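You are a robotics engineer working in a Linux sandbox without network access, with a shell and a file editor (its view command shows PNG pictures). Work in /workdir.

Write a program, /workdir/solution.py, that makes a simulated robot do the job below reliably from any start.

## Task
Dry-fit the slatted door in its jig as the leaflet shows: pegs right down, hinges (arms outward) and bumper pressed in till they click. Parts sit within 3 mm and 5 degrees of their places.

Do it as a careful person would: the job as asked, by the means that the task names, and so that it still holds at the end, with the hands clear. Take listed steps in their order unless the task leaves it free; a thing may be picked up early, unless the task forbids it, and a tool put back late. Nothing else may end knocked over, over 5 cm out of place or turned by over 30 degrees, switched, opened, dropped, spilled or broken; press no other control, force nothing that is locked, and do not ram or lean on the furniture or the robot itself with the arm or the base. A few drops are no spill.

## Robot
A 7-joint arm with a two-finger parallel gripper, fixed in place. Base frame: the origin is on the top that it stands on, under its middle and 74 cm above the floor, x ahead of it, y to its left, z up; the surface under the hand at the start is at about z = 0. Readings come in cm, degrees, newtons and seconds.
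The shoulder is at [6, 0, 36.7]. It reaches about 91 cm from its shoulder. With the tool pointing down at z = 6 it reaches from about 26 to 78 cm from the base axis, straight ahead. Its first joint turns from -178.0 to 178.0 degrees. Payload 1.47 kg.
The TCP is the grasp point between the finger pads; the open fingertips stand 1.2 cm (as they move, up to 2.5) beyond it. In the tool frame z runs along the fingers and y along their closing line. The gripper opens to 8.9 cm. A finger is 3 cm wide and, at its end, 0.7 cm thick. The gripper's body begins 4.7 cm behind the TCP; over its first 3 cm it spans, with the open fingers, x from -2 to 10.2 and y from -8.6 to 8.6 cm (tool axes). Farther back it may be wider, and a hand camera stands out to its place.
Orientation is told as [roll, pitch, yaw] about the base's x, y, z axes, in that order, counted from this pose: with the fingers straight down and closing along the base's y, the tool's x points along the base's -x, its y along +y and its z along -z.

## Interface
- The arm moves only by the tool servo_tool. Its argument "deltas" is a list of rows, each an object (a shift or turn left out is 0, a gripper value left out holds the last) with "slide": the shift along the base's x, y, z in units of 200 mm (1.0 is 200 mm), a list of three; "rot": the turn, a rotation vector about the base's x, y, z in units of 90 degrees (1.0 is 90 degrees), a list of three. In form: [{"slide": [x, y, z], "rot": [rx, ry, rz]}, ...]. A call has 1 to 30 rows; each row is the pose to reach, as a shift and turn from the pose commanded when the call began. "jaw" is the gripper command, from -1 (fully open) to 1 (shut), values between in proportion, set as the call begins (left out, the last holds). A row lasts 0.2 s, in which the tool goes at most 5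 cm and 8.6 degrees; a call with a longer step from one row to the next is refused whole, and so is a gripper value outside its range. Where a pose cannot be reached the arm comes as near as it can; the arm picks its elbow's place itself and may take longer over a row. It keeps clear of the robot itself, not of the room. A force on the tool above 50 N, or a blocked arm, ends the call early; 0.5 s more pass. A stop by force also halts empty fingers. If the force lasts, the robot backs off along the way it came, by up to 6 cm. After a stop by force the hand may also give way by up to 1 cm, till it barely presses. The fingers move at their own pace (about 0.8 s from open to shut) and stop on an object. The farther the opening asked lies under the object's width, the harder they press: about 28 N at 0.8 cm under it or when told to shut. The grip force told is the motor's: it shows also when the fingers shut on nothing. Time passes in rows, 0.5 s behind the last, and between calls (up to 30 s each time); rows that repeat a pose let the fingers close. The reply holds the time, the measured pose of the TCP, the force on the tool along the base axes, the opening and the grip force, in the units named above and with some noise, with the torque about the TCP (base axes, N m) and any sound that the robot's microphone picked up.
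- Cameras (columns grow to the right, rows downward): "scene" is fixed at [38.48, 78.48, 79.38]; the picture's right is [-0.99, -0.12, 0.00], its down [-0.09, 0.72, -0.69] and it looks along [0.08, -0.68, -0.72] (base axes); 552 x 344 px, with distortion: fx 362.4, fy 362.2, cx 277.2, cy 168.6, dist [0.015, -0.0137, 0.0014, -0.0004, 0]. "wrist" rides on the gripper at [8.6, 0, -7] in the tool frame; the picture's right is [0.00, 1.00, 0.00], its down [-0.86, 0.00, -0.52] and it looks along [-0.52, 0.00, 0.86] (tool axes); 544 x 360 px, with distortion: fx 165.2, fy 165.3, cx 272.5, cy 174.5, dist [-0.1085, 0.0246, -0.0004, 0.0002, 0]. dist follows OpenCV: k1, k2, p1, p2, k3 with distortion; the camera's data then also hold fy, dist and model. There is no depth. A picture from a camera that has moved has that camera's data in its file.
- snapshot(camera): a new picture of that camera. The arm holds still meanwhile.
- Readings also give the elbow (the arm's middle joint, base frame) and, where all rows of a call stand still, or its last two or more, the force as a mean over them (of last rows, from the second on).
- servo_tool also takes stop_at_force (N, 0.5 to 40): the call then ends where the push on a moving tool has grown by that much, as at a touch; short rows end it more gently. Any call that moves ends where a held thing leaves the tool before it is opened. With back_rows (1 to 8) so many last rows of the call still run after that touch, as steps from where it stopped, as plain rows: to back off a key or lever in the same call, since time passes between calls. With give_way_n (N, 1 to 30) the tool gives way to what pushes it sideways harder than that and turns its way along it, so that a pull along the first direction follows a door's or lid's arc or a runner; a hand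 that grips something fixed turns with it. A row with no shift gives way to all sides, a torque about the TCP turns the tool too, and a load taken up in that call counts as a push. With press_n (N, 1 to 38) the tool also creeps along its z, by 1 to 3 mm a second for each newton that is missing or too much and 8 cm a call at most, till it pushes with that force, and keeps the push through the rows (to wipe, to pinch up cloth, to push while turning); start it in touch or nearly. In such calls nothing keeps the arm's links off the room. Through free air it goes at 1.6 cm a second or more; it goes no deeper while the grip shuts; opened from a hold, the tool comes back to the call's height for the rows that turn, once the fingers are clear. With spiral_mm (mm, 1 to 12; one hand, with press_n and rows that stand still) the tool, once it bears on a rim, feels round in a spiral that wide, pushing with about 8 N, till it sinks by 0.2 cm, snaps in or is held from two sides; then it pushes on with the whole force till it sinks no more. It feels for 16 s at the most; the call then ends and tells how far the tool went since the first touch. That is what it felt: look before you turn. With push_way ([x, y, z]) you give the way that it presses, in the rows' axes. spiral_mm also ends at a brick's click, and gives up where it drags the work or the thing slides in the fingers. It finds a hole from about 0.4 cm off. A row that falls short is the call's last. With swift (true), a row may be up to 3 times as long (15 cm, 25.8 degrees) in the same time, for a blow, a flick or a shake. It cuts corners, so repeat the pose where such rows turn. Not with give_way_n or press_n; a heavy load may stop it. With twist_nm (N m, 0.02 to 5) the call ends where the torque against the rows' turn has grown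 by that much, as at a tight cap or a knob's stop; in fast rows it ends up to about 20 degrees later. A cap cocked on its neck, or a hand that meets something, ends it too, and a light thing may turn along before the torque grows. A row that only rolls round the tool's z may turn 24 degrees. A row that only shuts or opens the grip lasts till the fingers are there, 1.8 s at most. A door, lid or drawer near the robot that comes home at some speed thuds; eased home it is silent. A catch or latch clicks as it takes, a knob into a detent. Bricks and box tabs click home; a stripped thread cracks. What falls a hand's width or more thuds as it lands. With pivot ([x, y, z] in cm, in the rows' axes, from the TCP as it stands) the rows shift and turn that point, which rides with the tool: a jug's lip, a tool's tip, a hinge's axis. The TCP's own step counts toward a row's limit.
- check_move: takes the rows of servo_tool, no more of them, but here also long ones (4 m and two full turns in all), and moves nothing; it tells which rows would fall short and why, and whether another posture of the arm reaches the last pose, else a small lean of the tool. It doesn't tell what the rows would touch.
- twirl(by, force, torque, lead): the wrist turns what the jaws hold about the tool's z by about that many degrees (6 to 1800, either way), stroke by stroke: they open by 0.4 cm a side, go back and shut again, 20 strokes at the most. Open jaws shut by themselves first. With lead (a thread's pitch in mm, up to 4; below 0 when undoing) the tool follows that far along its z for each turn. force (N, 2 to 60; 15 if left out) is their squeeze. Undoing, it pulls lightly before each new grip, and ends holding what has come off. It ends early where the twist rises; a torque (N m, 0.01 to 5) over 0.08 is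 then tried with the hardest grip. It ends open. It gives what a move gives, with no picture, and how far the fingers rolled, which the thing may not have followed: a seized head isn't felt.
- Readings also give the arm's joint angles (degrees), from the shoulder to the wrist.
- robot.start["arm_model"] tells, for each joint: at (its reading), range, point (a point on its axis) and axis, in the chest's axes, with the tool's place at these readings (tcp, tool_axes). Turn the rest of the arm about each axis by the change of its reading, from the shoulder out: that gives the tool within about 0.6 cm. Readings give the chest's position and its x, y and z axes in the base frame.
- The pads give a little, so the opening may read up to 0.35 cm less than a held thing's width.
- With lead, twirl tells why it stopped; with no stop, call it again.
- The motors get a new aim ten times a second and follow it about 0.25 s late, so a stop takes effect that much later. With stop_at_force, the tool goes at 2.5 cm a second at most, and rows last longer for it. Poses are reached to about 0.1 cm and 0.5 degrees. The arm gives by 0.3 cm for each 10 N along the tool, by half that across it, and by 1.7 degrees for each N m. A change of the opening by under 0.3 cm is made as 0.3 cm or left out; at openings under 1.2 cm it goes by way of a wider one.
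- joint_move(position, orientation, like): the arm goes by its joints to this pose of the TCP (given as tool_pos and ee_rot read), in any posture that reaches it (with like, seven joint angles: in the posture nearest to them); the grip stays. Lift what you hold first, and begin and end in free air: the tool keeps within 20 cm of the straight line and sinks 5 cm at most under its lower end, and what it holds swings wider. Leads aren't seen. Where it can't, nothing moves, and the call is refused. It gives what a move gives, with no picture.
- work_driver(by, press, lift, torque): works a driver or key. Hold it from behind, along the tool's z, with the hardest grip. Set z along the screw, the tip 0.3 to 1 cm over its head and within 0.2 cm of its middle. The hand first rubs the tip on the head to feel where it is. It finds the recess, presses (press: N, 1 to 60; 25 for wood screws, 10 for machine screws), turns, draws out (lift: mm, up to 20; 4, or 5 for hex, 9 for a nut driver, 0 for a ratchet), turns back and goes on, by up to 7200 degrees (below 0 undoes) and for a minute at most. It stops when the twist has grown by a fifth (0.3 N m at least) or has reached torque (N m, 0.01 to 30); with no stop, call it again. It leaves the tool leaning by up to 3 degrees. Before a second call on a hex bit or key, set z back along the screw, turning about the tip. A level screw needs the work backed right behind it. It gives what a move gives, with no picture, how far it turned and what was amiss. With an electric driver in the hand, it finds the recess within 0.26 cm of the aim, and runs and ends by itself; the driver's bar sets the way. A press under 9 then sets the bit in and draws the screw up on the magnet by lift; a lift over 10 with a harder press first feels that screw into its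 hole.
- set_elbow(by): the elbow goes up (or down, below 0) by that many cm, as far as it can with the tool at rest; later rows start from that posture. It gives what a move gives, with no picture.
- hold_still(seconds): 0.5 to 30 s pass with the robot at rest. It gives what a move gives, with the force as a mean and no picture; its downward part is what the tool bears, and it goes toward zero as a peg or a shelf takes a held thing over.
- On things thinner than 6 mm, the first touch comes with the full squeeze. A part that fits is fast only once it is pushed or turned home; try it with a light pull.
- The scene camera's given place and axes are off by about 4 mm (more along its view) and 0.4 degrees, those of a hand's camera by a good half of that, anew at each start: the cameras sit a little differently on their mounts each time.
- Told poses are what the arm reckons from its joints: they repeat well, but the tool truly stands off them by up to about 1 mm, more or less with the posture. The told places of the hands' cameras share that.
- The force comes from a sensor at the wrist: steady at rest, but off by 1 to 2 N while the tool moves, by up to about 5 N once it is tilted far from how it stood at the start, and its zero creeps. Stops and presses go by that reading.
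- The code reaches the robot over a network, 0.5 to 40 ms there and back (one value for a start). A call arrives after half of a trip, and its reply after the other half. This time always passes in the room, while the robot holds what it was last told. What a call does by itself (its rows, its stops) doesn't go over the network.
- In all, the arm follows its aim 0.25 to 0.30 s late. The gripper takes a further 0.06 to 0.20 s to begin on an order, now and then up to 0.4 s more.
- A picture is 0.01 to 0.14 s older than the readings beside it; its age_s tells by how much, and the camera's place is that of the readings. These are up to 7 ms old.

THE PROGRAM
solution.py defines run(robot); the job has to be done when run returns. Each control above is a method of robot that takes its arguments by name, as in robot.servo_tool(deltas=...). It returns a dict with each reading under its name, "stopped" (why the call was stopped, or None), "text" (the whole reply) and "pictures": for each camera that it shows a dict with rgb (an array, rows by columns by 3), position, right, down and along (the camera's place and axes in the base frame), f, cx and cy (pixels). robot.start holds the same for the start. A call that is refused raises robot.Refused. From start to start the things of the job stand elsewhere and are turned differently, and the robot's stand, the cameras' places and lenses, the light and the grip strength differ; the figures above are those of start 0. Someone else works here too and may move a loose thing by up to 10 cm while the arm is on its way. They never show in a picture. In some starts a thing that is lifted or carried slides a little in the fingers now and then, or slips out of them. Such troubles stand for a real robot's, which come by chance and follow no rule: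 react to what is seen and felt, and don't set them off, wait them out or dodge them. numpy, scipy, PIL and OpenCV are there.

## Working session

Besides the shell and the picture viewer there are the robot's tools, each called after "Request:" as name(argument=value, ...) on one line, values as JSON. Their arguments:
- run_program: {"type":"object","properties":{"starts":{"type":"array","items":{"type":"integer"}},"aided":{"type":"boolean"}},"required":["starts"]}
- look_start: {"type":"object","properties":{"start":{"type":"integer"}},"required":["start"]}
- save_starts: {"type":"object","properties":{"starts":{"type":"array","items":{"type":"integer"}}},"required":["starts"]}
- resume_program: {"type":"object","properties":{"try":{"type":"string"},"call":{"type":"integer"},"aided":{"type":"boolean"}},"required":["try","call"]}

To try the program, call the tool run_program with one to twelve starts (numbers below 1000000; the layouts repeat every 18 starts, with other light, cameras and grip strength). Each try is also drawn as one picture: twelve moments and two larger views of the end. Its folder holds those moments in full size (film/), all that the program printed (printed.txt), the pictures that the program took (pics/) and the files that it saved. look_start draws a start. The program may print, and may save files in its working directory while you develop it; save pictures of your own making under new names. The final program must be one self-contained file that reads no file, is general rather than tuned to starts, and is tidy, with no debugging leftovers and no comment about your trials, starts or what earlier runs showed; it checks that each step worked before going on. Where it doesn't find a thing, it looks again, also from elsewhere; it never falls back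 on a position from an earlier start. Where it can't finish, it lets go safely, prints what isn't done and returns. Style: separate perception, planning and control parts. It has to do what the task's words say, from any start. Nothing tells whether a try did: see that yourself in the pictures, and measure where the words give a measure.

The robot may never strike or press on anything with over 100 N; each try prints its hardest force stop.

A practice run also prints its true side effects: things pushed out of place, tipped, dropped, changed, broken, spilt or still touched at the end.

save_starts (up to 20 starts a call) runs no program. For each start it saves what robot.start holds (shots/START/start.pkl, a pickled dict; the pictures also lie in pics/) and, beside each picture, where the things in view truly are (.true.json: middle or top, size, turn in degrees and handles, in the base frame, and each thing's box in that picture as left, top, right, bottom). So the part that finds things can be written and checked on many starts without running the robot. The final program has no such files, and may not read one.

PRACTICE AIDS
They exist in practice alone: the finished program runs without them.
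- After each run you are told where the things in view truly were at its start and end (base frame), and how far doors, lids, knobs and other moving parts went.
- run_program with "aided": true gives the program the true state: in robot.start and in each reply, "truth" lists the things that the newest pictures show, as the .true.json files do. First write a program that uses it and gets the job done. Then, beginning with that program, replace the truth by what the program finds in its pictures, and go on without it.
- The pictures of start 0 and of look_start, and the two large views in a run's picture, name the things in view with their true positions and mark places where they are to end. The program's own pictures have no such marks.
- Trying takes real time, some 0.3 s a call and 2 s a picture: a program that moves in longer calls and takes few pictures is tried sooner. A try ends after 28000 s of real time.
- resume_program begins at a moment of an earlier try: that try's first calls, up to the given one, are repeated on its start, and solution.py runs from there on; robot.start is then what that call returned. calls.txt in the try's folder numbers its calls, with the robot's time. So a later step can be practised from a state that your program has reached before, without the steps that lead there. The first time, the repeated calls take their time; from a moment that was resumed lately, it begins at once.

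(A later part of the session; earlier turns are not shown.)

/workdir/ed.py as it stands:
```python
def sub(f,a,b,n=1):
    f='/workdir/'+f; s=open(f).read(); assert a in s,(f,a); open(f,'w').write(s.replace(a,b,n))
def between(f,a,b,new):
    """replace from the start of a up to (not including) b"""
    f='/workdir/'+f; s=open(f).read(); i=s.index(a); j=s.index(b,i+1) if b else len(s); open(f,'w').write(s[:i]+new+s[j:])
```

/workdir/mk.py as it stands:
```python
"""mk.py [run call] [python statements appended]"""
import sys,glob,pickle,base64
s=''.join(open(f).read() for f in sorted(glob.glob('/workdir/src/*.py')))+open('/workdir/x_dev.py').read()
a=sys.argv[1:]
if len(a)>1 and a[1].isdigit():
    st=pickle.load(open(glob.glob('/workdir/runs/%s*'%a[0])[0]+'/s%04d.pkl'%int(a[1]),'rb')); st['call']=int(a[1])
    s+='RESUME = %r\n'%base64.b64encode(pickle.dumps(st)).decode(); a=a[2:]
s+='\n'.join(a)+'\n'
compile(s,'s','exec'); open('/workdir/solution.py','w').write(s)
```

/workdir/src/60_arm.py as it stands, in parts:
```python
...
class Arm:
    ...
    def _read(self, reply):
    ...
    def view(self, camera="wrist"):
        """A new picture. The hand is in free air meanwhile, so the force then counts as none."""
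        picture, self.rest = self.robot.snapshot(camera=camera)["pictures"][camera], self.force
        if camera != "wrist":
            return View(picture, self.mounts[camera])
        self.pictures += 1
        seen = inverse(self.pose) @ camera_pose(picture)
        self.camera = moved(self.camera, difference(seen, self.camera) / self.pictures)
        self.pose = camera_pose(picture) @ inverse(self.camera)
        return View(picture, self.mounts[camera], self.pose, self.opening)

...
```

```bash
cd /workdir; python3 - <<'EOF'
from ed import *
sub('src/60_arm.py','''        """A new picture. The hand is in free air meanwhile, so the force then counts as none."""
''','''        """A new picture, once the arm has settled. The hand is in free air, so the force then counts as none."""
        self._read(self.robot.hold_still(seconds=0.5))
''')
EOF
grep -n "hold_still" -B3 -A3 src/60_arm.py; cat src/50_plan.py
```

```text
29-
30-    def view(self, camera="wrist"):
31-        """A new picture, once the arm has settled. The hand is in free air, so the force then counts as none."""
32:        self._read(self.robot.hold_still(seconds=0.5))
33-        picture, self.rest = self.robot.snapshot(camera=camera)["pictures"][camera], self.force
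34-        if camera != "wrist":
35-            return View(picture, self.mounts[camera])
def sagging(poses, first, last, is_clear):
    """A level way, lowered wherever there is room, but not under the heights of its ends."""
    heights = np.array([pose[2, 3] for pose in poses])
    spare = heights - np.linspace(first, last, len(poses))
    for k, pose in enumerate(poses):
        blocked = (drop for drop in np.arange(1, spare[k] + 1) if not is_clear(raised(pose, -drop)))
        spare[k] = next(blocked, spare[k] + 1) - 1
    steps = np.maximum(np.abs(np.subtract.outer(*[np.arange(len(poses))] * 2)) - 1, 0)
    return [raised(pose, -drop) for pose, drop in zip(poses, np.maximum((spare + 2 * steps).min(1), 0))]


class Move:
    """A planned pick and place: the part taken as standing at stance, and set down at target."""

    def __init__(self, part, grasp, stance, target, cost):
        self.part, self.grasp, self.stance, self.target, self.cost = part, grasp, stance, target, cost


class Planner:
    """Chooses where to look from, how to take a part, and which way to go.
    It shuns the grasps that have missed at a place, and the rakes that have left a part there."""

    def __init__(self, kinematics, bench):
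        self.kinematics, self.bench = kinematics, bench
        self.misses, self.rakes = [], []

    def posture(self, tool):
        """The joints for a pose of the tool, if it is within reach and the arm keeps off everything."""
        joints = self.kinematics.posture(tool)
        if joints is None or self.bench.jig is None:
            return joints
        places = self.kinematics.chain(joints)[1][2:6]
        links = np.concatenate([np.linspace(a, b, 6) for a, b in zip(places, places[1:])])
        return joints if self.bench.room(links, self.bench.bodies).min() > 7 else None

    def lookout(self, point, height, now, earlier=()):
        """A pose of the tool that shows the point from about that high, unlike the earlier views."""
        options = []
        for facing, ahead, aside in itertools.product(range(0, 360, 30), (-0.1, 0.15, 0.45), either_way(0, 0.45, 0.9)):
            spun = turn(Z, heading(self.bench.jig.pose[:3, 0]) + facing)
            ray = apply(spun, (ahead, aside, -1))
            cost = 3 * (ahead - 0.15) ** 2 + aside ** 2 + 0.25 * (1 + spun[:3, 0] @ now[:3, 0])
            for view in earlier:
                cost += 1.2 * np.exp(-(np.linalg.norm(unit(ray) - unit(point - view.eye)) / 0.4) ** 2)
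                cost += 0.4 * max(0, -spun[:3, 0] @ view.tool[:3, 0]) ** 2
            for more in (0, 3, 7):
                tool = shift(*(point - (height + more) * ray)) @ spun @ FINGERS_DOWN @ shift(*-WRIST_CAMERA)
                options.append((cost + 0.15 * more, tool))
        hand = hand_points(FULLY_OPEN)
        for _, tool in sorted(options, key=lambda option: option[0]):
            joints = self.posture(tool) if self.bench.room(apply(tool, hand)).min() > 1.5 else None
            if joints is not None and joints[3] < 171:
                return tool
        return None

    def ascent(self, end, height):
        """Poses from an end of a path up to a height. Near the robot they first lead away from its stand."""
        rise, out = max(0, height - end[2, 3]), self.kinematics.outward(end[:3, 3])
        aside = min(rise, 3) * (np.linalg.norm(out) < 30)
        clear = shift(*(aside * (unit(out) + Z))) @ end
        return [clear, raised(clear, rise - aside)]

    def path(self, joints, start, goal, goal_joints, opening, part=None):
        """Poses from start to goal: up, across as low as is safe, and down. part is in the hand."""
        def is_clear(*poses):
            swept = np.concatenate([apply(pose, points) for pose in poses])
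            return swept[:, 2].min() > floor and self.bench.room(swept, [part]).min() > margin

        points, margin, floor = hand_points(opening), 1.5, 9.5
        if part:
            points = np.r_[points, apply(inverse(start) @ part.pose, part.shape.cloud)]
            margin, floor = 1.0, 6.2 if any(map(self.bench.missing, KINDS)) else 3.0 if part.kind.is_small else 4.5
        lowest = min(start[2, 3], goal[2, 3])
        for height in lowest + np.array([0, 1, 2, 3, 4.5, 6, 8, 11, 15, 20]):
            up, down = self.ascent(start, height), self.ascent(goal, height)[::-1]
            across = [up[1], *self.kinematics.route(joints, up[1], down[0], goal_joints)]
            if is_clear(*across):
                break
        if part and part.kind.is_small:
            across = sagging(across, up[0][2, 3], down[1][2, 3], is_clear)
        return [up[0], *across, down[1], goal]

    def _tightness(self, tool, grasp, part, at, least=0.08):
        """What it costs to come in or go out with the open hand around the part; None where there is no room."""
        fingers = finger_points(round(grasp.opening, 1))
        body = apply(tool, np.r_[HAND_BODY, fingers[fingers[:, 2] < -1.5]])
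        if body[:, 2].min() < 0.5 or not self.kinematics.spans(tool):
            return None
        near = np.r_[finger_points(round(grasp.width, 1)), fingers, fingers - 1.5 * Z, fingers - 3.5 * Z]
        room = self.bench.room(apply(tool, near[near[:, 2] > -4]), [part]).min()
        if room < least:
            return None
        far = min(self.bench.room(body, [part]).min(), Body(part.shape, at).distance(body).min())
        joints = self.posture(tool) if far > 0.5 else None
        if joints is None or self.posture(backed(tool, 5)) is None:
            return None
        return 2 * max(0, 0.3 - room) + 0.5 * max(0, 1.2 - far) + 0.03 * max(0, 15 - self.kinematics.slack(joints))

    def stances(self, part):
        """The poses that the part may be taken to stand at, with their costs."""
        if not part.shape.is_round:
            return [(part.pose, 0)]
        axis = part.pose[:3, 2]
        if lean(axis) < 25 or lean(axis) > 155:
            axis = axis * np.sign(axis[2]) if len(part.shape.twins) > 1 else axis
            upright = frame(self.bench.jig.pose[:3, 0], axis, part.place)
            return [(upright @ turn(Z, spin), 0) for spin in (0, 90, 45, 135)]
        return [(frame(-Z, axis, part.place) @ twin @ turn(Z, roll), abs(roll) / 20)
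                for twin in part.shape.twins for roll in either_way(0, 18, 36)]

    def move(self, part, grasps, targets, most_tilt=80, leads_on=None):
        """The cheapest way to bring the part to one of the targets (pose, cost), or None.
        leads_on tells, by a target's number, whether it is of any use."""
        def end(grasp, k):
            return targets[k][0] @ inverse(grasp.held)

        def can_turn_to(grasp, k):
            key = k, *grasp.held[:3, :3].round(2).flat
            if key not in reached:
                tool = end(grasp, k)
                reached[key] = apply(tool, HAND_BODY)[:, 2].min() > 0 and self.posture(tool) is not None
            return reached[key]

        best, tried, reached = None, 0, {}
        failed = [grasp for grasp, place in self.misses if grasp in grasps and np.linalg.norm(place - part.place) < 2]
        ways = [(grasp.cost + cost + sum(map(grasp.is_like, failed)), grasp, stance)
                for grasp in grasps for stance, cost in self.stances(part)
                if lean(-(stance @ grasp.entry)[:3, 2]) < 70]
        downward, useful = np.array([target[2, :3] for target, _ in targets]), np.ones(len(targets), bool)
        for least, grasp, stance in sorted(ways, key=lambda way: way[0]):
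            if tried > 24 or best and (least > best.cost or tried > 8):
                break
            tool = stance @ grasp.entry
            fitting = np.flatnonzero(useful & (-downward @ grasp.held[2, :3] > np.cos(np.radians(most_tilt))))
            taking = self._tightness(tool, grasp, part, stance) if len(fitting) else None
            if taking is None:
                continue
            ends = sorted((targets[k][1] + self._strain(end(grasp, k), tool), k) for k in fitting)
            for cost, k in itertools.islice(((cost, k) for cost, k in ends if can_turn_to(grasp, k)), 12):
                leaving = self._tightness(end(grasp, k), grasp, part, targets[k][0])
                if leaving is not None and leads_on:
                    useful[k] = leads_on(k)
                if leaving is not None and useful[k]:
                    tried += 1
                    cost += least + taking + leaving
                    if not best or cost < best.cost:
                        best = Move(part, grasp, stance, targets[k][0], cost)
                    break
        return best

    def _strain(self, tool, before):
        """What a pose of the tool costs: fingers that point back at the robot, and turning on the way."""
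        out = unit(self.kinematics.outward(tool[:3, 3]))
        return 0.5 * (np.linalg.norm(tool[:2, 2]) - tool[:3, 2] @ out) + gap(tool, before)[1] / 600

    def into_seat(self, part, seat):
        pose = seat.pose(self.bench.jig)
        if part.shape.is_round:
            targets = [(pose @ turn(Z, spin), 0.2 * (spin % 90 > 0)) for spin in range(0, 360, 45)]
        else:
            targets = [(pose @ twin, 0) for twin in part.shape.twins if twin[2, 2] > 0]
        return self.move(part, FROM_ABOVE[part.kind], targets)

    def prod(self, spot, now, part):
        """The tool's pose for pressing the shut fingertips straight down on a spot of the part."""
        for pitch, spin in itertools.product((0, 10, 20), (0, 90, -90, 180, 45, -45, 135, -135)):
            tool = tool_pose(spot, heading(np.cross(Z, now[:3, 1])) + 180 + spin) @ shift(z=-finger_reach(0))
            out = self.kinematics.outward(spot)
            tool = shift(*spot) @ turn(np.cross(Z, out), pitch) @ shift(*-spot) @ tool
            if self.bench.room(apply(tool, hand_points(0)), [part]).min() > 0.3 and self.posture(tool) is not None:
                return tool
        return None

    def free_spots(self, part):
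        """On each board the two open places that are handiest for the arm, with what it costs to go there."""
        chosen, disc = [], patch(-1, 1, -1, 1, 0, 0.25) * (part.shape.radius + 2.5)
        for board in self.bench.boards:
            spots = [spot for spot in apply(board.pose, patch(-7, 7, -9, 9, 1.2, 3.5))
                     if self.bench.room(spot + disc + Z, [part]).min() > 0.9]
            spots.sort(key=lambda spot: abs(np.linalg.norm(self.kinematics.outward(spot)) - 48)
                       + 0.2 * np.linalg.norm(spot - part.place))
            chosen += spots[:1] + [spot for spot in spots if np.linalg.norm(spot - spots[0]) > 8][:1]
        return [(spot, np.linalg.norm(spot - part.place) / 60) for spot in chosen]

    def stand_up(self, part, spots):
        """A move that stands a lying part on its foot at one of the spots."""
        targets = [(shift(*spot) @ turn(Z, spin) @ part.kind.rests[0], cost)
                   for spot, cost in spots for spin in range(0, 360, 30)]
        return spots and self.move(part, FROM_THE_SIDE[part.kind], targets, 66)

    def lay_out(self, part, spots):
        """A move that lays a part at one of the spots, turned so that it can be stood up from there.
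        A bumper that stands on its head is let go leaning so far that it tips onto its side."""
        @functools.lru_cache(maxsize=None)
        def can_stand_up(number):
            place, bed, _ = beds[number]
            for wobble in either_way(6):
                lies, part.pose = part.pose, place @ turn(Z, wobble) @ bed
                sequel, part.pose = self.stand_up(part, spots), lies
                if not sequel:
                    return False
            return True

        beds = [(shift(*spot) @ turn(Z, heading(self.kinematics.outward(spot)) + off), bed,
                 cost + abs(abs(off) - 90) / 400 + lean(bed[:3, 2]) / 40)
                for spot, cost in spots for bed in part.kind.beds
                for off in range(-180, 180, 15 if part.kind is BUMPERS else 45)]
        tipping = part.kind is BUMPERS and lean(part.pose[:3, 2]) > 150
        rolls = (UPRIGHT, HALF_TURN) if part.shape.is_round else (UPRIGHT,)
        targets = [(place @ (resting(BUMPER, turn(Y, 118)) if tipping else bed) @ roll, cost)
                   for place, bed, cost in beds for roll in rolls]
        plan = functools.partial(self.move, part, FROM_THE_SIDE[part.kind], targets, 66 if tipping else 58)
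        return beds and (plan(lambda k: can_stand_up(k // len(rolls))) or plan())

    def rake(self, part):
        """The tool's pose for setting the shut fingertips behind a part that is hemmed in,
        and the way to push it into the open; None if there is no such way."""
        def room(points, way):
            swept = points + np.linspace(0, 1, 2 + int(2 * np.linalg.norm(way)))[:, None, None] * way
            return self.bench.room(swept.reshape(-1, 3), [part]).min()

        floor, pushes = apply(part.pose, part.shape.cloud)[:, 2].min(), []
        middle, tips = np.r_[part.middle[:2], floor + 0.4], finger_points(0)[finger_points(0)[:, 2] > -0.5]
        around = middle + patch(-1, 1, -1, 1, 0.4, 0.2) * (part.shape.radius + 1.5, part.shape.radius + 1.5, 1)
        for facing, length in itertools.product(range(0, 360, 15), (2, 3.5, 5.5, 8, 11, 15)):
            spun = turn(Z, heading(self.bench.jig.pose[:3, 0]) + facing)
            way = length * spun[:3, 0]
            before, after = np.abs(apply(inverse(self.bench.origin), np.array([middle, middle + way]))[:, 1])
            if after < max(15, before + 0.1) and room(middle[None], way) > 0.2:
                hemmed = np.mean(self.bench.room(around + way, [part]) < 0.3)
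                far = abs(np.linalg.norm(self.kinematics.outward(middle + way)) - 48)
                repeats = sum(np.linalg.norm(middle - spot) < 1.5 and unit(way) @ unit(other) > 0.9
                              for spot, other in self.rakes)
                pushes.append((10 * hemmed + 0.06 * length + 0.02 * far + 3 * repeats, spun, way))
        for _, spun, way in sorted(pushes, key=lambda push: push[0]):
            for up, spin, back, aside in itertools.product((-0.1, 0.1, 0.25), (90, 0), (1.7, 2.3, 2.9, 3.7),
                                                           (0, -0.35, 0.35, -0.7, 0.7)):
                tool = backed(shift(*middle) @ spun @ shift(-back, aside, up) @ turn(Z, spin) @ FINGERS_DOWN,
                              finger_reach(0))
                stroke = way + (back - 1.5) * spun[:3, 0]
                if part.distance(apply(tool, tips)).min() < 0.2 or room(apply(tool, tips), stroke) < 0.05:
                    continue
                for tool in (tool, tool @ HALF_TURN):
                    if (room(apply(tool, HAND_BODY), stroke) > 0.5
                            and all(self.posture(end) is not None for end in (tool, shift(*stroke) @ tool))):
                        self.rakes.append((middle, way))
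                        return tool, stroke
        return None

    def drag(self, part):
        """The tool's pose for pressing the shut fingertips on a far part, and the way to draw it nearer."""
        top = part.shape.high[2] * Z
        long = np.eye(3)[np.argmax(part.shape.high)]
        for pitch, along in itertools.product((0, 15, 25, 32, 40, 48), (0, 2.5, -2.5, 5, -5)):
            spot = apply(part.pose, top + along * long)
            out = self.kinematics.outward(spot)
            tool = tool_pose(spot, heading(-out), -pitch) @ shift(1.5 * (pitch > 0), 0, -finger_reach(0))
            way = -unit(out) * np.clip(np.linalg.norm(out) - 66, 5, 16)
            if self.posture(tool) is not None and self.posture(backed(tool, 3)) is not None:
                cloud = apply(part.pose, part.shape.cloud)
                others = [other for other in self.bench.parts if other is not part] + [self.bench.jig]
                for share in (1, 0.75, 0.5, 0.3):
                    swept = np.concatenate([cloud + step * way for step in np.linspace(0.2, share, 5)])
                    if all(other.distance(swept).min() > 0.7 for other in others):
                        return tool, share * way
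        return None
```

```bash
cd /workdir; cat src/45_room.py src/48_grasps.py; head -30 src/00_base.py; cat lg.sh
```

```text
FULLY_OPEN = 8.9
WRIST_CAMERA = np.array([8.6, 0, -7])
HAND_BODY = np.concatenate([box_points((-2.2, 2.2, -6, 6, -8, -4.7), 1.5),
                            box_points((-3.9, 3.9, -6.4, 6.4, -16, -7.7), 2),
                            box_points((6.8, 10.3, -1.8, 1.8, -10, -5), 1.2),
                            box_points((-6.8, -4, -2, 2, -15, -9.5), 2),
                            box_points((-4.6, 4.6, -4.6, 4.6, -30, -16), 3.1)])


@functools.lru_cache(maxsize=None)
def finger_points(opening):
    """Points on the fingers and their links, in the tool's frame."""
    tip, half = finger_reach(opening), opening / 2
    one = np.concatenate([box_points((-1.5, 1.5, half, half + 0.7, tip - 3.6, tip), 0.6),
                          box_points((-1.1, 1.1, half + 0.7, half + 1.2, tip - 3.6, tip - 0.72), 0.8),
                          box_points((-1.9, 1.9, half + 0.4, half + 2.0, tip - 5.8, tip - 3.9), 1.3),
                          box_points((-2, 2, half, 5.6 + 0.34 * opening, -7.7, min(-4.7, tip - 6)), 1.4)])
    return np.r_[one, one * (1, -1, 1)]


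def hand_points(opening):
    return np.r_[HAND_BODY, finger_points(opening)]


class Grasp:
    """A way to take a part: the tool comes to entry (in the part's frame) with that opening,
    and once it has shut to width the part stands at held (in the tool's frame)."""

    def __init__(self, entry, opening, held, width, cost):
        self.entry, self.opening, self.held, self.width, self.cost = entry, opening, held, width, cost

    def is_like(self, other):
        _, closing, way = (self.entry[:3, :3] * other.entry[:3, :3]).sum(0)
        return min(abs(closing), way) > 0.97 and gap(self.entry, other.entry)[0] < 1.5


def grasps_of(shape, closings, spots, pitches, depths, asides=(0,), rolls=(0,), spare=0.65):
    """Grasps whose fingertips go a depth past a spot, pitched about the closing line from the part's top
    (from its -x side, if they close on its ends) and set aside along their width.
    With a roll the fingers come askew about the part's z axis and turn the part as they shut."""
    skin, grasps = shape.skin(0.7 * shape.step), []

    def between(tips, margin):
        local = apply(inverse(tips), skin)
        return local[(np.abs(local[:, 0]) < 1.5 + margin) & (local[:, 2] < margin)]

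    def tool_at(tips, points, width):
        return tips @ shift(0, (points[:, 1].min() + points[:, 1].max()) / 2, -finger_reach(width))

    for closing, spot, pitch, depth, aside in itertools.product(closings, spots, pitches, depths, asides):
        way = apply(turn(closing, pitch), X if closing[2] else -Z)
        tips = frame(np.cross(closing, way), way, spot) @ shift(aside, 0, depth)
        sure, maybe = between(tips, -0.1), between(tips, 0.15)
        if len(sure) < 4 or np.ptp(maybe[:, 1]) - np.ptp(sure[:, 1]) > 0.1 or sure[:, 2].min() < -5:
            continue
        width = np.ptp(sure[:, 1])
        faces = [sure[np.abs(sure[:, 1] - side) < 0.05] for side in (sure[:, 1].min(), sure[:, 1].max())]
        bearing = min(np.ptp(face[:, ::2], axis=0).sum() for face in faces)
        cost = (2 / (0.2 + bearing) + 0.1 * np.linalg.norm((spot - shape.middle)[:2]) + 0.2 * abs(aside)
                + 0.025 * min(abs(pitch), 30) + (spare < 0.4))
        for roll, flip in itertools.product(rolls, (np.eye(4), HALF_TURN)):
            askew = shift(*spot) @ turn(Z, roll) @ inverse(shift(*spot)) @ tips
            swept = between(askew, 0.15)
            grasps.append(Grasp(tool_at(askew, swept, width) @ flip, np.ptp(swept[:, 1]) + 2 * spare,
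                                inverse(tool_at(tips, sure, width) @ flip), width, cost + 0.025 * abs(roll)))
    return grasps


def stile_grasps(shape):
    return grasps_of(shape, [X], [(0, y, 0.9) for y in either_way(0, 2.09, 4.18, 6.26)], either_way(0, 15), (0.95, 0.6))


FROM_ABOVE = {
    HINGE_STILES: stile_grasps(HINGE_STILE),
    BUMPER_STILES: stile_grasps(BUMPER_STILE),
    RAILS: grasps_of(RAIL, [Y], [(x, 0, 0.9) for x in either_way(0, 2, 4)], either_way(0, 15), (0.95, 0.6)),
    SLATS: grasps_of(SLAT, [Y], [(x, 0, 0.58) for x in either_way(0, 2.5, 4.8)], either_way(0, 15), (0.85, 0.5),
                     spare=0.55),
    PEGS: grasps_of(PEG, [Y], [(0, 0, 1.8)], either_way(0, 10, 20), (1.4, 1.0)),
    HINGES: grasps_of(HINGE, [X, Y], [(-0.5, 0, 5.03)], either_way(0, 15, 25), (2.1,)),
    BUMPERS: (grasps_of(BUMPER, [Y], [(0, 0, 0.98)], either_way(0, 10), (0.72, 0.5))
              + grasps_of(BUMPER, [Y], [(0, 0, 0.98)], either_way(22), (0.6, 0.45), either_way(1))),
}
FROM_THE_SIDE = {
    PEGS: (grasps_of(PEG, [Y], [(0, 0, z) for z in (0, 0.8, 1.5)], either_way(30, 45, 60, 90),
                     (-0.9, -0.6, -0.3, 0, 0.25))
           + grasps_of(PEG, [Z], [(0, 0, 0)], [0], (0.25, 0), either_way(0, 1.0, 1.3))
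           + grasps_of(PEG, [Y], [(0, 0, z) for z in either_way(0, 1.5)], [90], (0.25,), spare=0.25)),
    HINGES: (grasps_of(HINGE, [X, Y], [(-0.45, 0, 3.6)], either_way(35, 45, 55, 65, 75, 90, 105),
                       (-0.75, -0.5, -0.25, 0.1, 0.5, 0.9), rolls=either_way(0, 12, 24), spare=0.5)
             + grasps_of(HINGE, [Z], [(0, 0, 0)], either_way(180, 168, 156, 144), (-0.45, -0.65), either_way(0, 0.8),
                         spare=0.5)),
    BUMPERS: (grasps_of(BUMPER, [Y], [(0, 0, 0.5)], either_way(26, 30), (0.18, 0.11, 0.04), either_way(0.8, 0.9))
              + grasps_of(BUMPER, [Y], [(0, 0, 0.5)], either_way(60, 75, 90, 105, 120, 135), (0.55, 0.35, 0.2),
                          either_way(0, 0.9, 1.4), spare=0.45)
              + grasps_of(BUMPER, [Y], [(0, 0, 0.5)], either_way(170, 180), (0.3, 0.05), either_way(0.9))
              + grasps_of(BUMPER, [Z], [(0, 0, 0)], [0], (0.55, 0.3), either_way(0, 0.6, 1.1))
              + grasps_of(BUMPER, [Y], [(0, 0, 0.5)], [90], (0.35,), either_way(0, 0.6, 1.3), spare=0.22)
              + grasps_of(BUMPER, [Z], [(0, 0, 0)], [0], (0.3, -0.2), either_way(0, 0.6, 1.3), spare=0.22)
              + grasps_of(BUMPER, [Z], [(0, 0, 0.5)], [0], (-0.35, -0.5))),
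}


"""Dry-fits the slatted door in its jig: stiles, rails, pegs, slats, hinges, bumper.

Lengths are in cm, angles in degrees, poses are 4 x 4 matrices in the robot's base frame.
The jig's frame has x from the hinge side to the bumper side and y along the stiles.
"""
import contextlib
import functools
import itertools
import re

import cv2
import numpy as np
from scipy.linalg import block_diag
from scipy.spatial import cKDTree
from scipy.spatial.transform import Rotation

# ======================================================================================
# Geometry
# ======================================================================================

X, Y, Z = np.eye(3)


def unit(v):
    v = np.asarray(v, float)
    return v / np.maximum(np.linalg.norm(v, axis=-1, keepdims=True), 1e-12)


def shift(x=0.0, y=0.0, z=0.0):
    pose = np.eye(4)
#!/bin/sh
# brief log of a run
for d in /workdir/runs/$1*; do echo "== $d"; grep -v "  push \|last look\|gripped\|in hand\|lowered\|top at\|  home?\| MOVE\|^[0-9]*    \|elbow\| stock \| review \| jig \[\|^  \|^$" $d/log.txt | awk '/DONE/{printf "%s@%s ", $3,$1; n=1; next} /  spiral/{printf "(sp %s) ", $3; n=1; next} / inspect /{ if (++k<=40) {printf "[%s insp %s %s %s] ", $1,$3,$4,$5; n=1}; next} {if(n)print ""; n=0; print substr($0,1,110)}' | head -${2:-40}; echo; done
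```

```bash
cd /workdir; python3 mk.py 'MAXSET=12'
```

```text
(no output)
```

Request:
run_program(starts=[139,128,130,131,133,142])

```text
start 139: the program ran to its end; ended at 1205 s after 653 calls; force stops 0; side effects: none; picture: runs/035_start139/film.png
truly, at the start (base frame, cm): door jig middle [40.0, 26.0, 1.4], turned 90.0 degrees; hinge stile middle [40.2, -2.8, 2.1], turned 93.0 degrees; bumper stile middle [39.8, 5.2, 2.1], turned 93.0 degrees; half-lap rail middle [33.6, -10.2, 2.1], turned -177.0 degrees; half-lap rail middle [33.5, -20.8, 2.1], turned -159.0 degrees; walnut slat middle [32.8, 46.0, 1.8], turned -180.0 degrees; walnut slat middle [32.8, 51.0, 1.8], turned -180.0 degrees; walnut slat middle [32.8, 56.0, 1.8], turned -180.0 degrees; walnut slat middle [32.8, 61.0, 1.8], turned -180.0 degrees; walnut slat middle [32.8, 66.0, 1.8], turned -180.0 degrees; corner peg middle [44.5, 46.0, 3.0], turned 90.0 degrees; corner peg middle [44.5, 50.0, 3.0], turned 90.0 degrees; corner peg middle [44.5, 54.0, 3.0], turned 90.0 degrees; corner peg middle [44.5, 58.0, 3.0], turned 90.0 degrees; press-in hinge middle [51.5, 48.7, 4.5], turned 90.0 degrees; press-in hinge middle [51.5, 57.7, 4.5], turned 90.0 degrees
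truly, at the end (base frame, cm): door jig middle [40.0, 26.0, 1.4], turned 90.0 degrees; hinge stile middle [40.0, 16.5, 3.0], turned 90.0 degrees; bumper stile middle [40.0, 35.5, 3.0], turned 90.0 degrees; half-lap rail middle [26.2, 26.0, 3.0], turned -90.0 degrees; half-lap rail middle [53.8, 26.0, 3.0], turned -90.0 degrees; walnut slat middle [48.3, 25.9, 3.3], turned -90.0 degrees; walnut slat middle [44.2, 25.9, 3.3], turned -90.0 degrees; walnut slat middle [40.0, 26.1, 3.3], turned -90.0 degrees; walnut slat middle [35.8, 26.1, 3.3], turned -90.0 degrees; walnut slat middle [31.7, 26.1, 3.3], turned -90.0 degrees; corner peg middle [26.2, 16.5, 3.9], turned 90.0 degrees; corner peg middle [53.8, 16.5, 3.9], turned 105.0 degrees; corner peg middle [53.8, 35.5, 3.9], turned 86.0 degrees; press-in hinge middle [32.2, 16.0, 5.9], turned 90.0 degrees; press-in hinge middle [47.8, 16.0, 5.9], turned 91.0 degrees; push-in bumper middle [40.0, 36.1, 4.0], turned -164.0 degrees
Done: the door is dry-fitted.
calls 653 real 2368 cpu 106 setbacks 0

start 128: the program ran to its end; ended at 1758 s after 924 calls; force stops 0; side effects: none; picture: runs/035_start128/film.png
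truly, at the start (base frame, cm): door jig middle [52.3, 11.3, 1.4], turned 135.0 degrees; hinge stile middle [72.4, -8.1, 2.1], turned 135.0 degrees; bumper stile middle [66.8, -2.4, 2.1], turned 135.0 degrees; half-lap rail middle [76.5, -15.0, 2.1], turned -135.0 degrees; half-lap rail middle [85.4, -21.5, 2.0], turned 66.0 degrees; walnut slat middle [33.1, 20.4, 1.8], turned -135.0 degrees; walnut slat middle [29.6, 23.9, 1.8], turned -135.0 degrees; walnut slat middle [26.0, 27.4, 1.8], turned -135.0 degrees; walnut slat middle [22.5, 31.0, 1.8], turned -135.0 degrees; walnut slat middle [19.0, 34.5, 1.8], turned -135.0 degrees; corner peg middle [41.4, 28.6, 3.0], turned 135.0 degrees; corner peg middle [38.5, 31.5, 3.0], turned 135.0 degrees; corner peg middle [35.7, 34.3, 3.0], turned 135.0 degrees; corner peg middle [32.9, 37.1, 3.0], turned 135.0 degrees; press-in hinge middle [53.1, 37.3, 1.9], turned 19.0 degrees; press-in hinge middle [38.1, 41.9, 4.5], turned 135.0 degrees
truly, at the end (base frame, cm): door jig middle [52.3, 11.3, 1.4], turned 135.0 degrees; hinge stile middle [59.1, 4.5, 3.0], turned 135.0 degrees; bumper stile middle [45.6, 18.0, 3.0], turned 135.0 degrees; half-lap rail middle [42.6, 1.6, 3.0], turned -45.0 degrees; half-lap rail middle [62.1, 21.0, 3.0], turned 135.0 degrees; walnut slat middle [58.3, 17.2, 3.3], turned -45.0 degrees; walnut slat middle [55.3, 14.2, 3.3], turned -45.0 degrees; walnut slat middle [52.4, 11.2, 3.3], turned -45.0 degrees; walnut slat middle [49.5, 8.3, 3.3], turned -45.0 degrees; walnut slat middle [46.5, 5.3, 3.3], turned -45.0 degrees; corner peg middle [55.4, 27.8, 3.9], turned -152.0 degrees; corner peg middle [35.9, 8.3, 3.9], turned 149.0 degrees; corner peg middle [68.8, 14.3, 3.9], turned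 135.0 degrees; press-in hinge middle [64.9, 9.7, 5.9], turned 135.0 degrees; press-in hinge middle [53.9, -1.3, 5.9], turned 135.0 degrees; push-in bumper middle [45.2, 18.5, 4.0], turned -135.0 degrees
Done: the door is dry-fitted.
calls 924 real 3301 cpu 217 setbacks 6

start 130: the program ran to its end; ended at 4764 s after 2049 calls; force stops 0; side effects: none; picture: runs/035_start130/film.png
truly, at the start (base frame, cm): door jig middle [52.3, 11.3, 1.4], turned 135.0 degrees; hinge stile middle [72.4, -8.1, 2.1], turned 135.0 degrees; bumper stile middle [66.8, -2.4, 2.1], turned 135.0 degrees; half-lap rail middle [76.5, -15.0, 2.1], turned -135.0 degrees; half-lap rail middle [81.8, -20.3, 2.1], turned -135.0 degrees; walnut slat middle [34.8, 20.2, 1.8], turned -147.0 degrees; walnut slat middle [29.6, 23.9, 1.8], turned -135.0 degrees; walnut slat middle [26.0, 27.4, 1.8], turned -135.0 degrees; walnut slat middle [22.5, 31.0, 1.8], turned -135.0 degrees; walnut slat middle [19.0, 34.5, 1.8], turned -135.0 degrees; corner peg middle [41.4, 28.6, 3.0], turned 135.0 degrees; corner peg middle [38.5, 31.5, 3.0], turned 135.0 degrees; press-in hinge middle [51.6, 37.9, 2.1], turned 18.0 degrees; press-in hinge middle [38.1, 41.9, 4.5], turned 135.0 degrees; push-in bumper middle [35.1, 50.6, 2.0], turned -35.0 degrees; slat parts board middle [31.1, 32.5, 1.3], turned 135.0 degrees
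truly, at the end (base frame, cm): door jig middle [52.3, 11.3, 1.4], turned 135.0 degrees; hinge stile middle [59.1, 4.6, 3.0], turned 135.0 degrees; bumper stile middle [45.6, 18.0, 3.0], turned 135.0 degrees; half-lap rail middle [42.6, 1.6, 3.0], turned 135.0 degrees; half-lap rail middle [62.0, 21.1, 3.0], turned 135.0 degrees; walnut slat middle [58.3, 17.2, 3.3], turned 135.0 degrees; walnut slat middle [55.3, 14.2, 3.3], turned -45.0 degrees; walnut slat middle [52.3, 11.4, 3.3], turned -45.0 degrees; walnut slat middle [49.4, 8.4, 3.3], turned 135.0 degrees; walnut slat middle [46.4, 5.4, 3.3], turned -44.0 degrees; corner peg middle [49.3, -5.1, 3.9], turned 149.0 degrees; corner peg middle [35.9, 8.3, 3.9], turned 134.0 degrees; corner peg middle [68.8, 14.3, 3.9], turned 124.0 degrees; corner peg middle [55.3, 27.8, 3.9], turned 148.0 degrees; press-in hinge middle [53.9, -1.2, 5.9], turned 135.0 degrees; press-in hinge middle [64.9, 9.8, 5.9], turned 135.0 degrees
Done: the door is dry-fitted.
calls 2049 real 7578 cpu 1167 setbacks 11

start 131: the program ran to its end; ended at 1389 s after 691 calls; force stops 0; side effects: none; picture: runs/035_start131/film.png
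truly, at the start (base frame, cm): door jig middle [30.0, -24.0, 1.4], turned 90.0 degrees; hinge stile middle [27.9, -52.4, 2.1], turned 89.0 degrees; bumper stile middle [28.0, -44.4, 2.1], turned 89.0 degrees; half-lap rail middle [25.7, -60.2, 2.1], turned 179.0 degrees; half-lap rail middle [26.7, -68.1, 2.1], turned -10.0 degrees; walnut slat middle [22.8, -4.0, 1.8], turned 180.0 degrees; walnut slat middle [22.8, 1.0, 1.8], turned 180.0 degrees; walnut slat middle [22.8, 6.0, 1.8], turned 180.0 degrees; walnut slat middle [22.8, 11.0, 1.8], turned 180.0 degrees; walnut slat middle [22.8, 16.0, 1.8], turned 180.0 degrees; corner peg middle [34.5, -4.0, 3.0], turned 90.0 degrees; corner peg middle [34.5, 0.0, 3.0], turned 90.0 degrees; corner peg middle [34.5, 4.0, 3.0], turned 90.0 degrees; corner peg middle [34.5, 8.0, 3.0], turned 90.0 degrees; press-in hinge middle [48.4, -4.9, 2.2], turned 0.0 degrees; press-in hinge middle [41.5, 7.7, 4.5], turned 90.0 degrees
truly, at the end (base frame, cm): door jig middle [30.0, -24.0, 1.4], turned 90.0 degrees; hinge stile middle [30.0, -33.5, 3.0], turned 90.0 degrees; bumper stile middle [30.0, -14.5, 3.0], turned 90.0 degrees; half-lap rail middle [16.2, -24.0, 3.0], turned 90.0 degrees; half-lap rail middle [43.8, -23.9, 3.0], turned -90.0 degrees; walnut slat middle [38.4, -24.0, 3.3], turned -90.0 degrees; walnut slat middle [34.2, -24.0, 3.3], turned -90.0 degrees; walnut slat middle [30.1, -24.0, 3.3], turned -90.0 degrees; walnut slat middle [25.9, -24.0, 3.3], turned -90.0 degrees; walnut slat middle [21.7, -24.0, 3.3], turned -90.0 degrees; corner peg middle [16.3, -33.5, 3.9], turned 88.0 degrees; corner peg middle [16.3, -14.4, 3.9], turned 92.0 degrees; corner peg middle [43.8, -33.5, 3.9], turned 105.0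 degrees; corner peg middle [43.8, -14.4, 3.9], turned 90.0 degrees; press-in hinge middle [37.8, -34.0, 5.9], turned 90.0 degrees; press-in hinge middle [22.2, -34.0, 5.9], turned 91.0 degrees
Done: the door is dry-fitted.
calls 691 real 2567 cpu 190 setbacks 3

start 133: the program ran to its end; ended at 923 s after 522 calls; force stops 0; side effects: none; picture: runs/035_start133/film.png
truly, at the start (base frame, cm): door jig middle [48.8, 7.8, 1.4], turned 135.0 degrees; hinge stile middle [68.2, -13.8, 2.1], turned 132.0 degrees; bumper stile middle [62.9, -7.9, 2.1], turned 132.0 degrees; half-lap rail middle [72.0, -21.0, 2.1], turned -138.0 degrees; half-lap rail middle [77.0, -26.5, 2.1], turned -138.0 degrees; walnut slat middle [29.6, 16.8, 1.8], turned -135.0 degrees; walnut slat middle [26.0, 20.4, 1.8], turned -135.0 degrees; walnut slat middle [22.5, 23.9, 1.8], turned -135.0 degrees; walnut slat middle [19.0, 27.4, 1.8], turned -135.0 degrees; walnut slat middle [15.4, 31.0, 1.8], turned -135.0 degrees; corner peg middle [37.8, 25.1, 3.0], turned 135.0 degrees; corner peg middle [35.0, 27.9, 3.0], turned 135.0 degrees; corner peg middle [32.2, 30.8, 3.0], turned 135.0 degrees; corner peg middle [29.4, 33.6, 3.0], turned 135.0 degrees; press-in hinge middle [40.9, 32.0, 4.5], turned 135.0 degrees; press-in hinge middle [34.5, 38.3, 4.5], turned 135.0 degrees
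truly, at the end (base frame, cm): door jig middle [48.8, 7.8, 1.4], turned 135.0 degrees; hinge stile middle [55.5, 1.1, 3.0], turned 135.0 degrees; bumper stile middle [42.1, 14.5, 3.0], turned 135.0 degrees; half-lap rail middle [39.0, -1.9, 3.0], turned 135.0 degrees; half-lap rail middle [58.5, 17.5, 3.0], turned 135.0 degrees; walnut slat middle [54.7, 13.8, 3.3], turned 135.0 degrees; walnut slat middle [51.7, 10.8, 3.3], turned 135.0 degrees; walnut slat middle [48.9, 7.8, 3.3], turned -45.0 degrees; walnut slat middle [45.8, 4.9, 3.3], turned 135.0 degrees; walnut slat middle [42.9, 2.0, 3.3], turned -45.0 degrees; corner peg middle [45.8, -8.7, 3.9], turned 120.0 degrees; corner peg middle [32.3, 4.8, 3.9], turned 150.0 degrees; corner peg middle [51.8, 24.3, 3.9], turned 135.0 degrees; press-in hinge middle [50.4, -4.8, 5.9], turned 135.0 degrees; press-in hinge middle [61.4, 6.2, 5.9], turned 135.0 degrees; push-in bumper middle [41.7, 15.0, 4.0], turned -133.0 degrees
Done: the door is dry-fitted.
calls 522 real 1729 cpu 53 setbacks 0

start 142: the program ran to its end; ended at 1422 s after 730 calls; force stops 0; side effects: none; picture: runs/035_start142/film.png
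truly, at the start (base frame, cm): door jig middle [45.0, -19.0, 1.4], turned 90.0 degrees; hinge stile middle [44.0, -47.4, 2.1], turned 89.0 degrees; bumper stile middle [44.1, -39.4, 2.1], turned 89.0 degrees; half-lap rail middle [41.9, -55.2, 2.1], turned 179.0 degrees; half-lap rail middle [50.3, -65.9, 2.1], turned -22.0 degrees; walnut slat middle [37.8, 1.0, 1.8], turned -180.0 degrees; walnut slat middle [37.8, 6.0, 1.8], turned -180.0 degrees; walnut slat middle [37.8, 11.0, 1.8], turned -180.0 degrees; walnut slat middle [37.8, 16.0, 1.8], turned -180.0 degrees; walnut slat middle [37.8, 21.0, 1.8], turned -180.0 degrees; corner peg middle [49.5, 1.0, 3.0], turned 90.0 degrees; corner peg middle [49.5, 5.0, 3.0], turned 90.0 degrees; corner peg middle [49.5, 9.0, 3.0], turned 90.0 degrees; corner peg middle [49.5, 13.0, 3.0], turned 90.0 degrees; press-in hinge middle [55.0, -3.1, 2.4], turned -103.0 degrees; press-in hinge middle [62.6, 13.8, 2.1], turned -12.0 degrees
truly, at the end (base frame, cm): door jig middle [45.0, -19.0, 1.4], turned 90.0 degrees; hinge stile middle [45.0, -28.5, 3.0], turned 90.0 degrees; bumper stile middle [45.0, -9.5, 3.0], turned 90.0 degrees; half-lap rail middle [31.2, -19.0, 3.0], turned 90.0 degrees; half-lap rail middle [58.8, -18.9, 3.0], turned -90.0 degrees; walnut slat middle [53.3, -19.0, 3.3], turned -90.0 degrees; walnut slat middle [49.2, -18.9, 3.3], turned -90.0 degrees; walnut slat middle [45.0, -19.0, 3.3], turned -90.0 degrees; walnut slat middle [40.8, -18.9, 3.3], turned 90.0 degrees; walnut slat middle [36.7, -19.0, 3.3], turned -90.0 degrees; corner peg middle [31.2, -28.5, 3.9], turned 75.0 degrees; corner peg middle [31.2, -9.4, 3.9], turned 104.0 degrees; corner peg middle [58.7, -28.5, 3.9], turned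 91.0 degrees; corner peg middle [58.7, -9.4, 3.9], turned 90.0 degrees; press-in hinge middle [52.8, -29.0, 5.9], turned 90.0 degrees; press-in hinge middle [37.2, -29.0, 5.9], turned 90.0 degrees
Done: the door is dry-fitted.
calls 730 real 2764 cpu 224 setbacks 0
```

```bash
cd /workdir; for s in 128 130 131; do ./lg.sh 035_start$s 70 | sed 's/insp //g' | cut -c1-260; done
```

```text
== /workdir/runs/035_start128
3 jig in scene [53.09 11.28 0.00 | -0.0 0.0 134.9] 0.67 0.93
13 jig seen [52.73 11.37 0.12 | 0.3 0.6 135.3] 0.65 0.85
13 jig seen [52.42 11.61 0.08 | 0.1 -0.0 134.5] 0.59 0.83
13 jig seen [52.10 11.46 0.13 | 0.6 -0.4 134.4] 0.62 0.88
0@61 1@79 (sp -0.04) 2@97 [125 rail 0.77(-46.6,-0.3,2.0 T14)] 
130 dragged [70.42 -17.42 5.92 | 179.9 -32.8 -15.1] [85.66 -21.70 5.81 | 179.9 -32.2 -15.2] [2.5 0.3 5.2] None
[138 rail 0.74(-34.2,7.2,2.1 T1)] 
147 SETBACK the rail slipped out
[157 rail 0.78(-34.4,7.2,2.1 T0)] (sp 0.00) 3@176 
196 SETBACK the peg slipped out
[209 peg 0.54(15.5,-3.5,2.1 T107)] 
219 SETBACK the peg slipped out
[232 peg 0.38(-7.4,12.6,5.6 T0)] 4@258 (sp -0.09) 5@282 6@321 
321 TURN peg 3.74 [14.04 -3.96 5.12 | 179.9 27.5 -161.5] [-20.82 -0.51 5.39 | 179.9 -45.0 -134.9]
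[352 peg 0.62(-22.5,-2.1,2.8 T1)] (sp -0.11) 7@380 (sp -0.06) 8@409 
429   slid? 0.42 0.63 [-0.01 -0.00 0.35 | -0.0 -0.3 0.0]
(sp -0.06) 9@437 
458   slid? 0.48 0.49 [0.20 0.01 0.37 | -0.0 -5.2 0.1]
(sp 0.07) 10@466 11@495 
506   slid? 0.43 0.51 [0.28 0.02 0.37 | -0.0 -5.5 0.2]
(sp 0.00) 12@518 
562 SETBACK the hinge is not as it was seen
[572 hinge 0.48(-10.1,7.8,5.9 T0)] 13@587 [618 hinge 0.50(17.9,-19.0,1.9 T81)] 
618 TURN hinge 3.09 [16.11 -17.44 3.70 | 160.3 14.7 118.0] [-24.55 -1.84 6.76 | 179.8 -65.0 -164.8]
629 no swing [ 13.10912939  44.68214726   0.         110.31781303  55.76961414 -48.48815523 -22.68236424] None
[651 hinge 0.56(-25.9,-2.2,4.2 T1)] 
660 SETBACK the hinge slipped out
[674 hinge 0.19(-13.6,-3.6,2.7 T103)] [674 hinge 0.51(-22.4,-5.3,2.7 T87)] [683 hinge 0.46(-22.3,-5.3,2.6 T87)] 
683 TURN hinge 3.43 [-25.12 -4.22 4.89 | -155.3 19.6 -170.0] [-23.80 -1.64 7.12 | 179.8 -65.0 -164.8]
692 SETBACK the hinge is not as it was seen
[702 hinge 0.50(-21.7,-5.3,2.7 T87)] 
702 TURN hinge 3.67 [-19.28 -4.40 5.34 | 177.2 1.0 -68.5] [-23.12 -3.52 4.99 | 166.1 -29.2 -132.9]
[729 hinge 0.49(-26.7,-2.7,2.7 T88)] 
729 TURN hinge 1.70 [-28.71 -0.33 4.46 | 179.2 32.7 130.0] [-24.89 -1.10 7.32 | 179.9 -55.0 -134.9]
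742   slid? 0.14 0.49 [0.57 0.00 -0.01 | -0.0 -6.1 0.0]
[759 hinge 0.53(-26.2,-2.3,4.2 T1)] 14@799 [829 bumper 0.57(39.3,-21.4,0.9 T75)] 
829 TURN bumper 3.94 [39.31 -21.43 2.99 | 180.0 0.1 -109.6] [37.01 1.78 4.14 | 180.0 0.1 -87.6]
841   slid? 0.30 0.33 [0.20 0.01 0.01 | 0.0 -6.0 -0.0]
[857 bumper 0.53(37.0,2.0,2.0 T86)] 
857 TURN bumper 3.21 [39.26 2.15 3.87 | 179.8 -64.0 -175.8] [35.67 3.11 4.33 | 179.9 25.9 135.0]
[887 bumper 0.91(36.9,1.8,2.1 T1)] 15@913 
923 door 1.61 1.61 1.37 1.89 1.64 1.37 1.17 1.81 0.79 0.91 0.80 0.89 1.13 1.15 1.19 2.52

== /workdir/runs/035_start130
3 jig in scene [52.95 10.57 -0.00 | -0.0 0.0 134.8] 0.67 0.88
13 jig seen [52.11 11.76 -0.11 | -0.3 0.1 135.0] 0.63 0.86
13 jig seen [52.77 11.46 -0.13 | -0.2 -0.0 135.3] 0.64 0.91
13 jig seen [52.77 10.83 -0.07 | 0.4 -0.2 135.1] 0.64 0.88
51 SETBACK the hinge stile slipped out
[61 hinge stile 0.75(-27.8,-0.4,2.1] 0@78 1@96 (sp -0.07) 2@115 
130 dragged [69.68 -21.03 5.74 | 180.0 -15.6 -18.4] [79.10 -24.06 5.75 | 180.0 -14.9 -18.3] [ 2.7 -1.6  5.1] N
[138 rail 0.80(-34.7,5.9,2.0 T0)] (sp -0.04) 3@156 (sp 0.59) 4@192 5@225 6@252 (sp -0.04) 7@279 (sp 0.32) 
305   slid? 0.55 0.72 [0.65 0.04 0.02 | 0.0 -5.7 -0.1]
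(sp 0.85) 
312   slid? 0.48 0.71 [0.27 -0.02 0.36 | -0.0 -5.7 0.1]
(sp 0.40) 
319   slid? 0.16 0.74 [-0.18 -0.04 0.01 | -0.0 -5.8 0.1]
334 SETBACK the slat is not as it was seen
[341 slat 0.61(18.8,6.2,1.7 T3)] 8@358 9@375 10@398 (sp 0.23) 11@418 (sp -0.18) 12@453 
475 SETBACK the hinge slipped out
[489 hinge 0.23(-13.5,5.1,3.7 T112)] [489 hinge 0.29(-15.3,6.4,2.0 T99)] [518 hinge 0.48(19.4,-18.4,2.2 T88)] 
518 TURN hinge 2.41 [22.58 -18.35 3.82 | 155.6 30.0 -40.4] [-29.10 -0.60 7.08 | -179.9 -55.1 -105.1]
[551 hinge 0.58(-30.4,-2.3,4.2 T2)] 13@580 [609 hinge 0.21(51.3,-24.7,2.1 T96)] [619 hinge 0.24(52.0,-25.1,1.3 T96)] [628 hinge 0.20(60.2,7.0,2.0 T106)] [638 hinge 0.15(13.9,-12.6,3.8 T84)] [657 hinge  ] [669 hinge 0.22(-14.0,3.1,4.5 T7)] [678 hinge 0.20(-8.6,
734 SETBACK no hinge is to be seen
[762 hinge 0.30(25.2,-23.7,1.0 T104)] [771 hinge 0.18(11.9,-16.3,4.3 T95)] [781 hinge 0.12(34.2,-18.4,2.0 T114)] [790 hinge 0.22(35.5,-24.1,1.5 T104)] [808 hinge 0.17(12.8,-23.3,2.2 T96)] [817 hinge 0.21(13.5,-23.9,2.2 T127)] [826 hinge 0.17(1.5,-23.7,1.9 T95)
883 SETBACK no hinge is to be seen
[912 hinge 0.21(51.2,-24.8,2.0 T96)] [921 hinge 0.21(50.8,-23.7,2.0 T100)] [932 hinge 0.22(59.6,4.6,1.6 T114)] [941 hinge 0.21(40.4,-23.5,1.9 T100)] [960 hinge 0.16(11.6,18.2,4.6 T102)] [970 hinge 0.15(7.6,17.2,3.7 T97)] [980 hinge 0.16(12.7,18.6,1.0 T94)] [98
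1036 SETBACK no hinge is to be seen
1179 SETBACK no hinge is to be seen
1367 SETBACK no hinge is to be seen
1519 SETBACK no hinge is to be seen
1641 TURN hinge 2.76 [-18.04 9.57 4.07 | -179.7 -58.7 -33.5] [-24.60 -0.56 7.44 | 179.9 55.1 74.9]
1653 no swing [-11.42112882  27.44191843   0.         110.88315588  98.12310178  33.20749043  53.46799524] Non
1654 no swing [-11.42117886  27.44203726   0.         110.88298112  98.12264513  33.20762514  53.46845697] Non
14@1709 
1740 TURN bumper 5.78 [40.20 -16.67 4.13 | -180.0 0.0 -79.3] [36.08 1.73 4.12 | -179.9 0.0 -177.6]
1767 TURN bumper 3.25 [39.35 1.82 3.87 | -179.8 -64.0 -178.3] [35.70 3.11 4.36 | -180.0 26.1 135.0]
1779 SETBACK the bumper slipped out
1829 raked [37.49 17.95 3.85 | -179.9 0.0 45.1] [37.53 17.95 2.76 | 180.0 -0.0 45.0] [2.40296335 2.40536216 0.
1841 TURN bumper 8.23 [15.37 2.78 3.69 | 176.0 18.0 -167.6] [23.10 6.68 4.67 | -180.0 -0.1 -92.9]
1845 SETBACK the bumper is not as it was seen
1862 raked [41.61 22.04 3.87 | -179.8 -0.1 45.1] [41.61 22.04 2.66 | 180.0 0.0 45.1] [-2.40296335 -2.40536216 
1883 raked [37.44 17.85 3.85 | -179.9 0.1 44.9] [37.50 17.93 2.69 | 180.0 0.0 45.1] [2.40296335 2.40536216 0. 
1903 raked [38.91 19.88 2.71 | 179.8 0.1 44.9] [41.39 22.29 2.69 | 180.0 0.0 45.0] [-2.40296335 -2.40536216  0
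1923 raked [37.49 18.48 2.60 | 179.9 0.0 45.0] [35.13 15.98 2.62 | 180.0 -0.0 45.0] [2.40296335 2.40536216 0. 
1943 raked [39.73 20.51 2.62 | 180.0 -0.2 45.1] [37.34 18.06 2.70 | 180.0 -0.0 45.1] [2.40296335 2.40536216 0.
1955 TURN bumper 8.42 [15.20 -0.14 3.76 | -180.0 -18.0 -1.5] [37.09 0.47 4.67 | -180.0 -0.1 -87.6]
1967   slid? 0.26 0.35 [-0.67 0.02 0.34 | -0.0 6.0 0.0]
1982 TURN bumper 3.26 [39.23 1.76 3.87 | -179.8 -64.0 -177.9] [35.70 3.11 4.36 | -180.0 26.1 135.0]
15@2038 
2048 door 1.69 1.74 1.66 2.01 1.82 1.82 0.99 1.77 1.63 0.76 1.02 1.26 1.07 1.38 1.35 3.19

== /workdir/runs/035_start131
3 jig in scene [30.40 -24.09 0.00 | 0.0 0.0 90.0] 0.72 0.92
14 jig seen [30.06 -23.80 -0.02 | 0.0 0.1 89.8] 0.69 0.83
14 jig seen [29.86 -24.02 -0.07 | -0.3 0.2 90.1] 0.71 0.91
14 jig seen [30.15 -23.99 -0.16 | -0.5 0.2 89.8] 0.70 0.87
0@64 (sp -0.04) 1@83 (sp 0.00) 2@113 (sp -0.10) 3@143 4@176 5@199 (sp 0.02) 6@227 7@262 
270 SETBACK the slat slipped out
[280 slat 0.60(-0.1,-8.3,3.2 T0)] 8@285 (sp 0.44) 
301   slid? 0.52 0.66 [0.72 0.01 0.36 | 0.0 -6.5 0.1]
(sp -0.07) 9@309 10@337 
345 SETBACK the slat slipped out
[356 slat 0.70(36.4,4.3,1.7 T4)] (sp 0.09) 11@376 12@405 13@435 [466 hinge 0.52(19.1,-18.3,2.1 T74)] 
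466 TURN hinge 2.89 [18.30 -15.82 4.47 | 175.1 19.1 101.4] [-29.40 0.33 7.28 | 179.9 -54.9 -179.8]
476 no swing [-47.54430122  30.63003867   0.         127.31036885  58.07659591 -40.64522051 -22.90624884] None
481   slid? 0.36 0.41 [-0.27 0.00 0.42 | -0.0 -0.5 0.0]
[498 hinge 0.54(-31.2,0.2,4.3 T1)] 14@532 [562 bumper 0.60(39.8,-16.0,2.0 T84)] 
562 TURN bumper 6.62 [39.85 -16.38 4.42 | -179.9 -15.0 -84.6] [-31.32 0.46 4.37 | 179.9 -15.0 158.4]
[589 bumper 0.64(-31.0,0.2,1.9 T85)] 
589 TURN bumper 3.47 [-29.00 -0.54 3.99 | 179.8 -60.0 158.6] [-29.25 1.34 4.20 | -180.0 29.9 30.1]
600 SETBACK the bumper is not as it was seen
[613 bumper 0.14(-35.5,-2.5,1.8 T92)] [613 bumper 0.66(-36.7,-2.9,1.9 T85)] [622 bumper 0.69(-36.6,-2.9,1.9 T78)] 
622 TURN bumper 3.23 [-36.76 -0.59 3.86 | -179.9 -64.0 -86.8] [-29.11 0.34 4.33 | -179.9 25.9 0.1]
[653 bumper 0.84(-31.0,0.2,2.1 T1)] 15@679 
690 door 1.49 1.86 1.77 2.03 1.35 2.16 1.84 2.29 1.53 1.60 1.55 1.08 1.29 1.19 1.52 3.64
```

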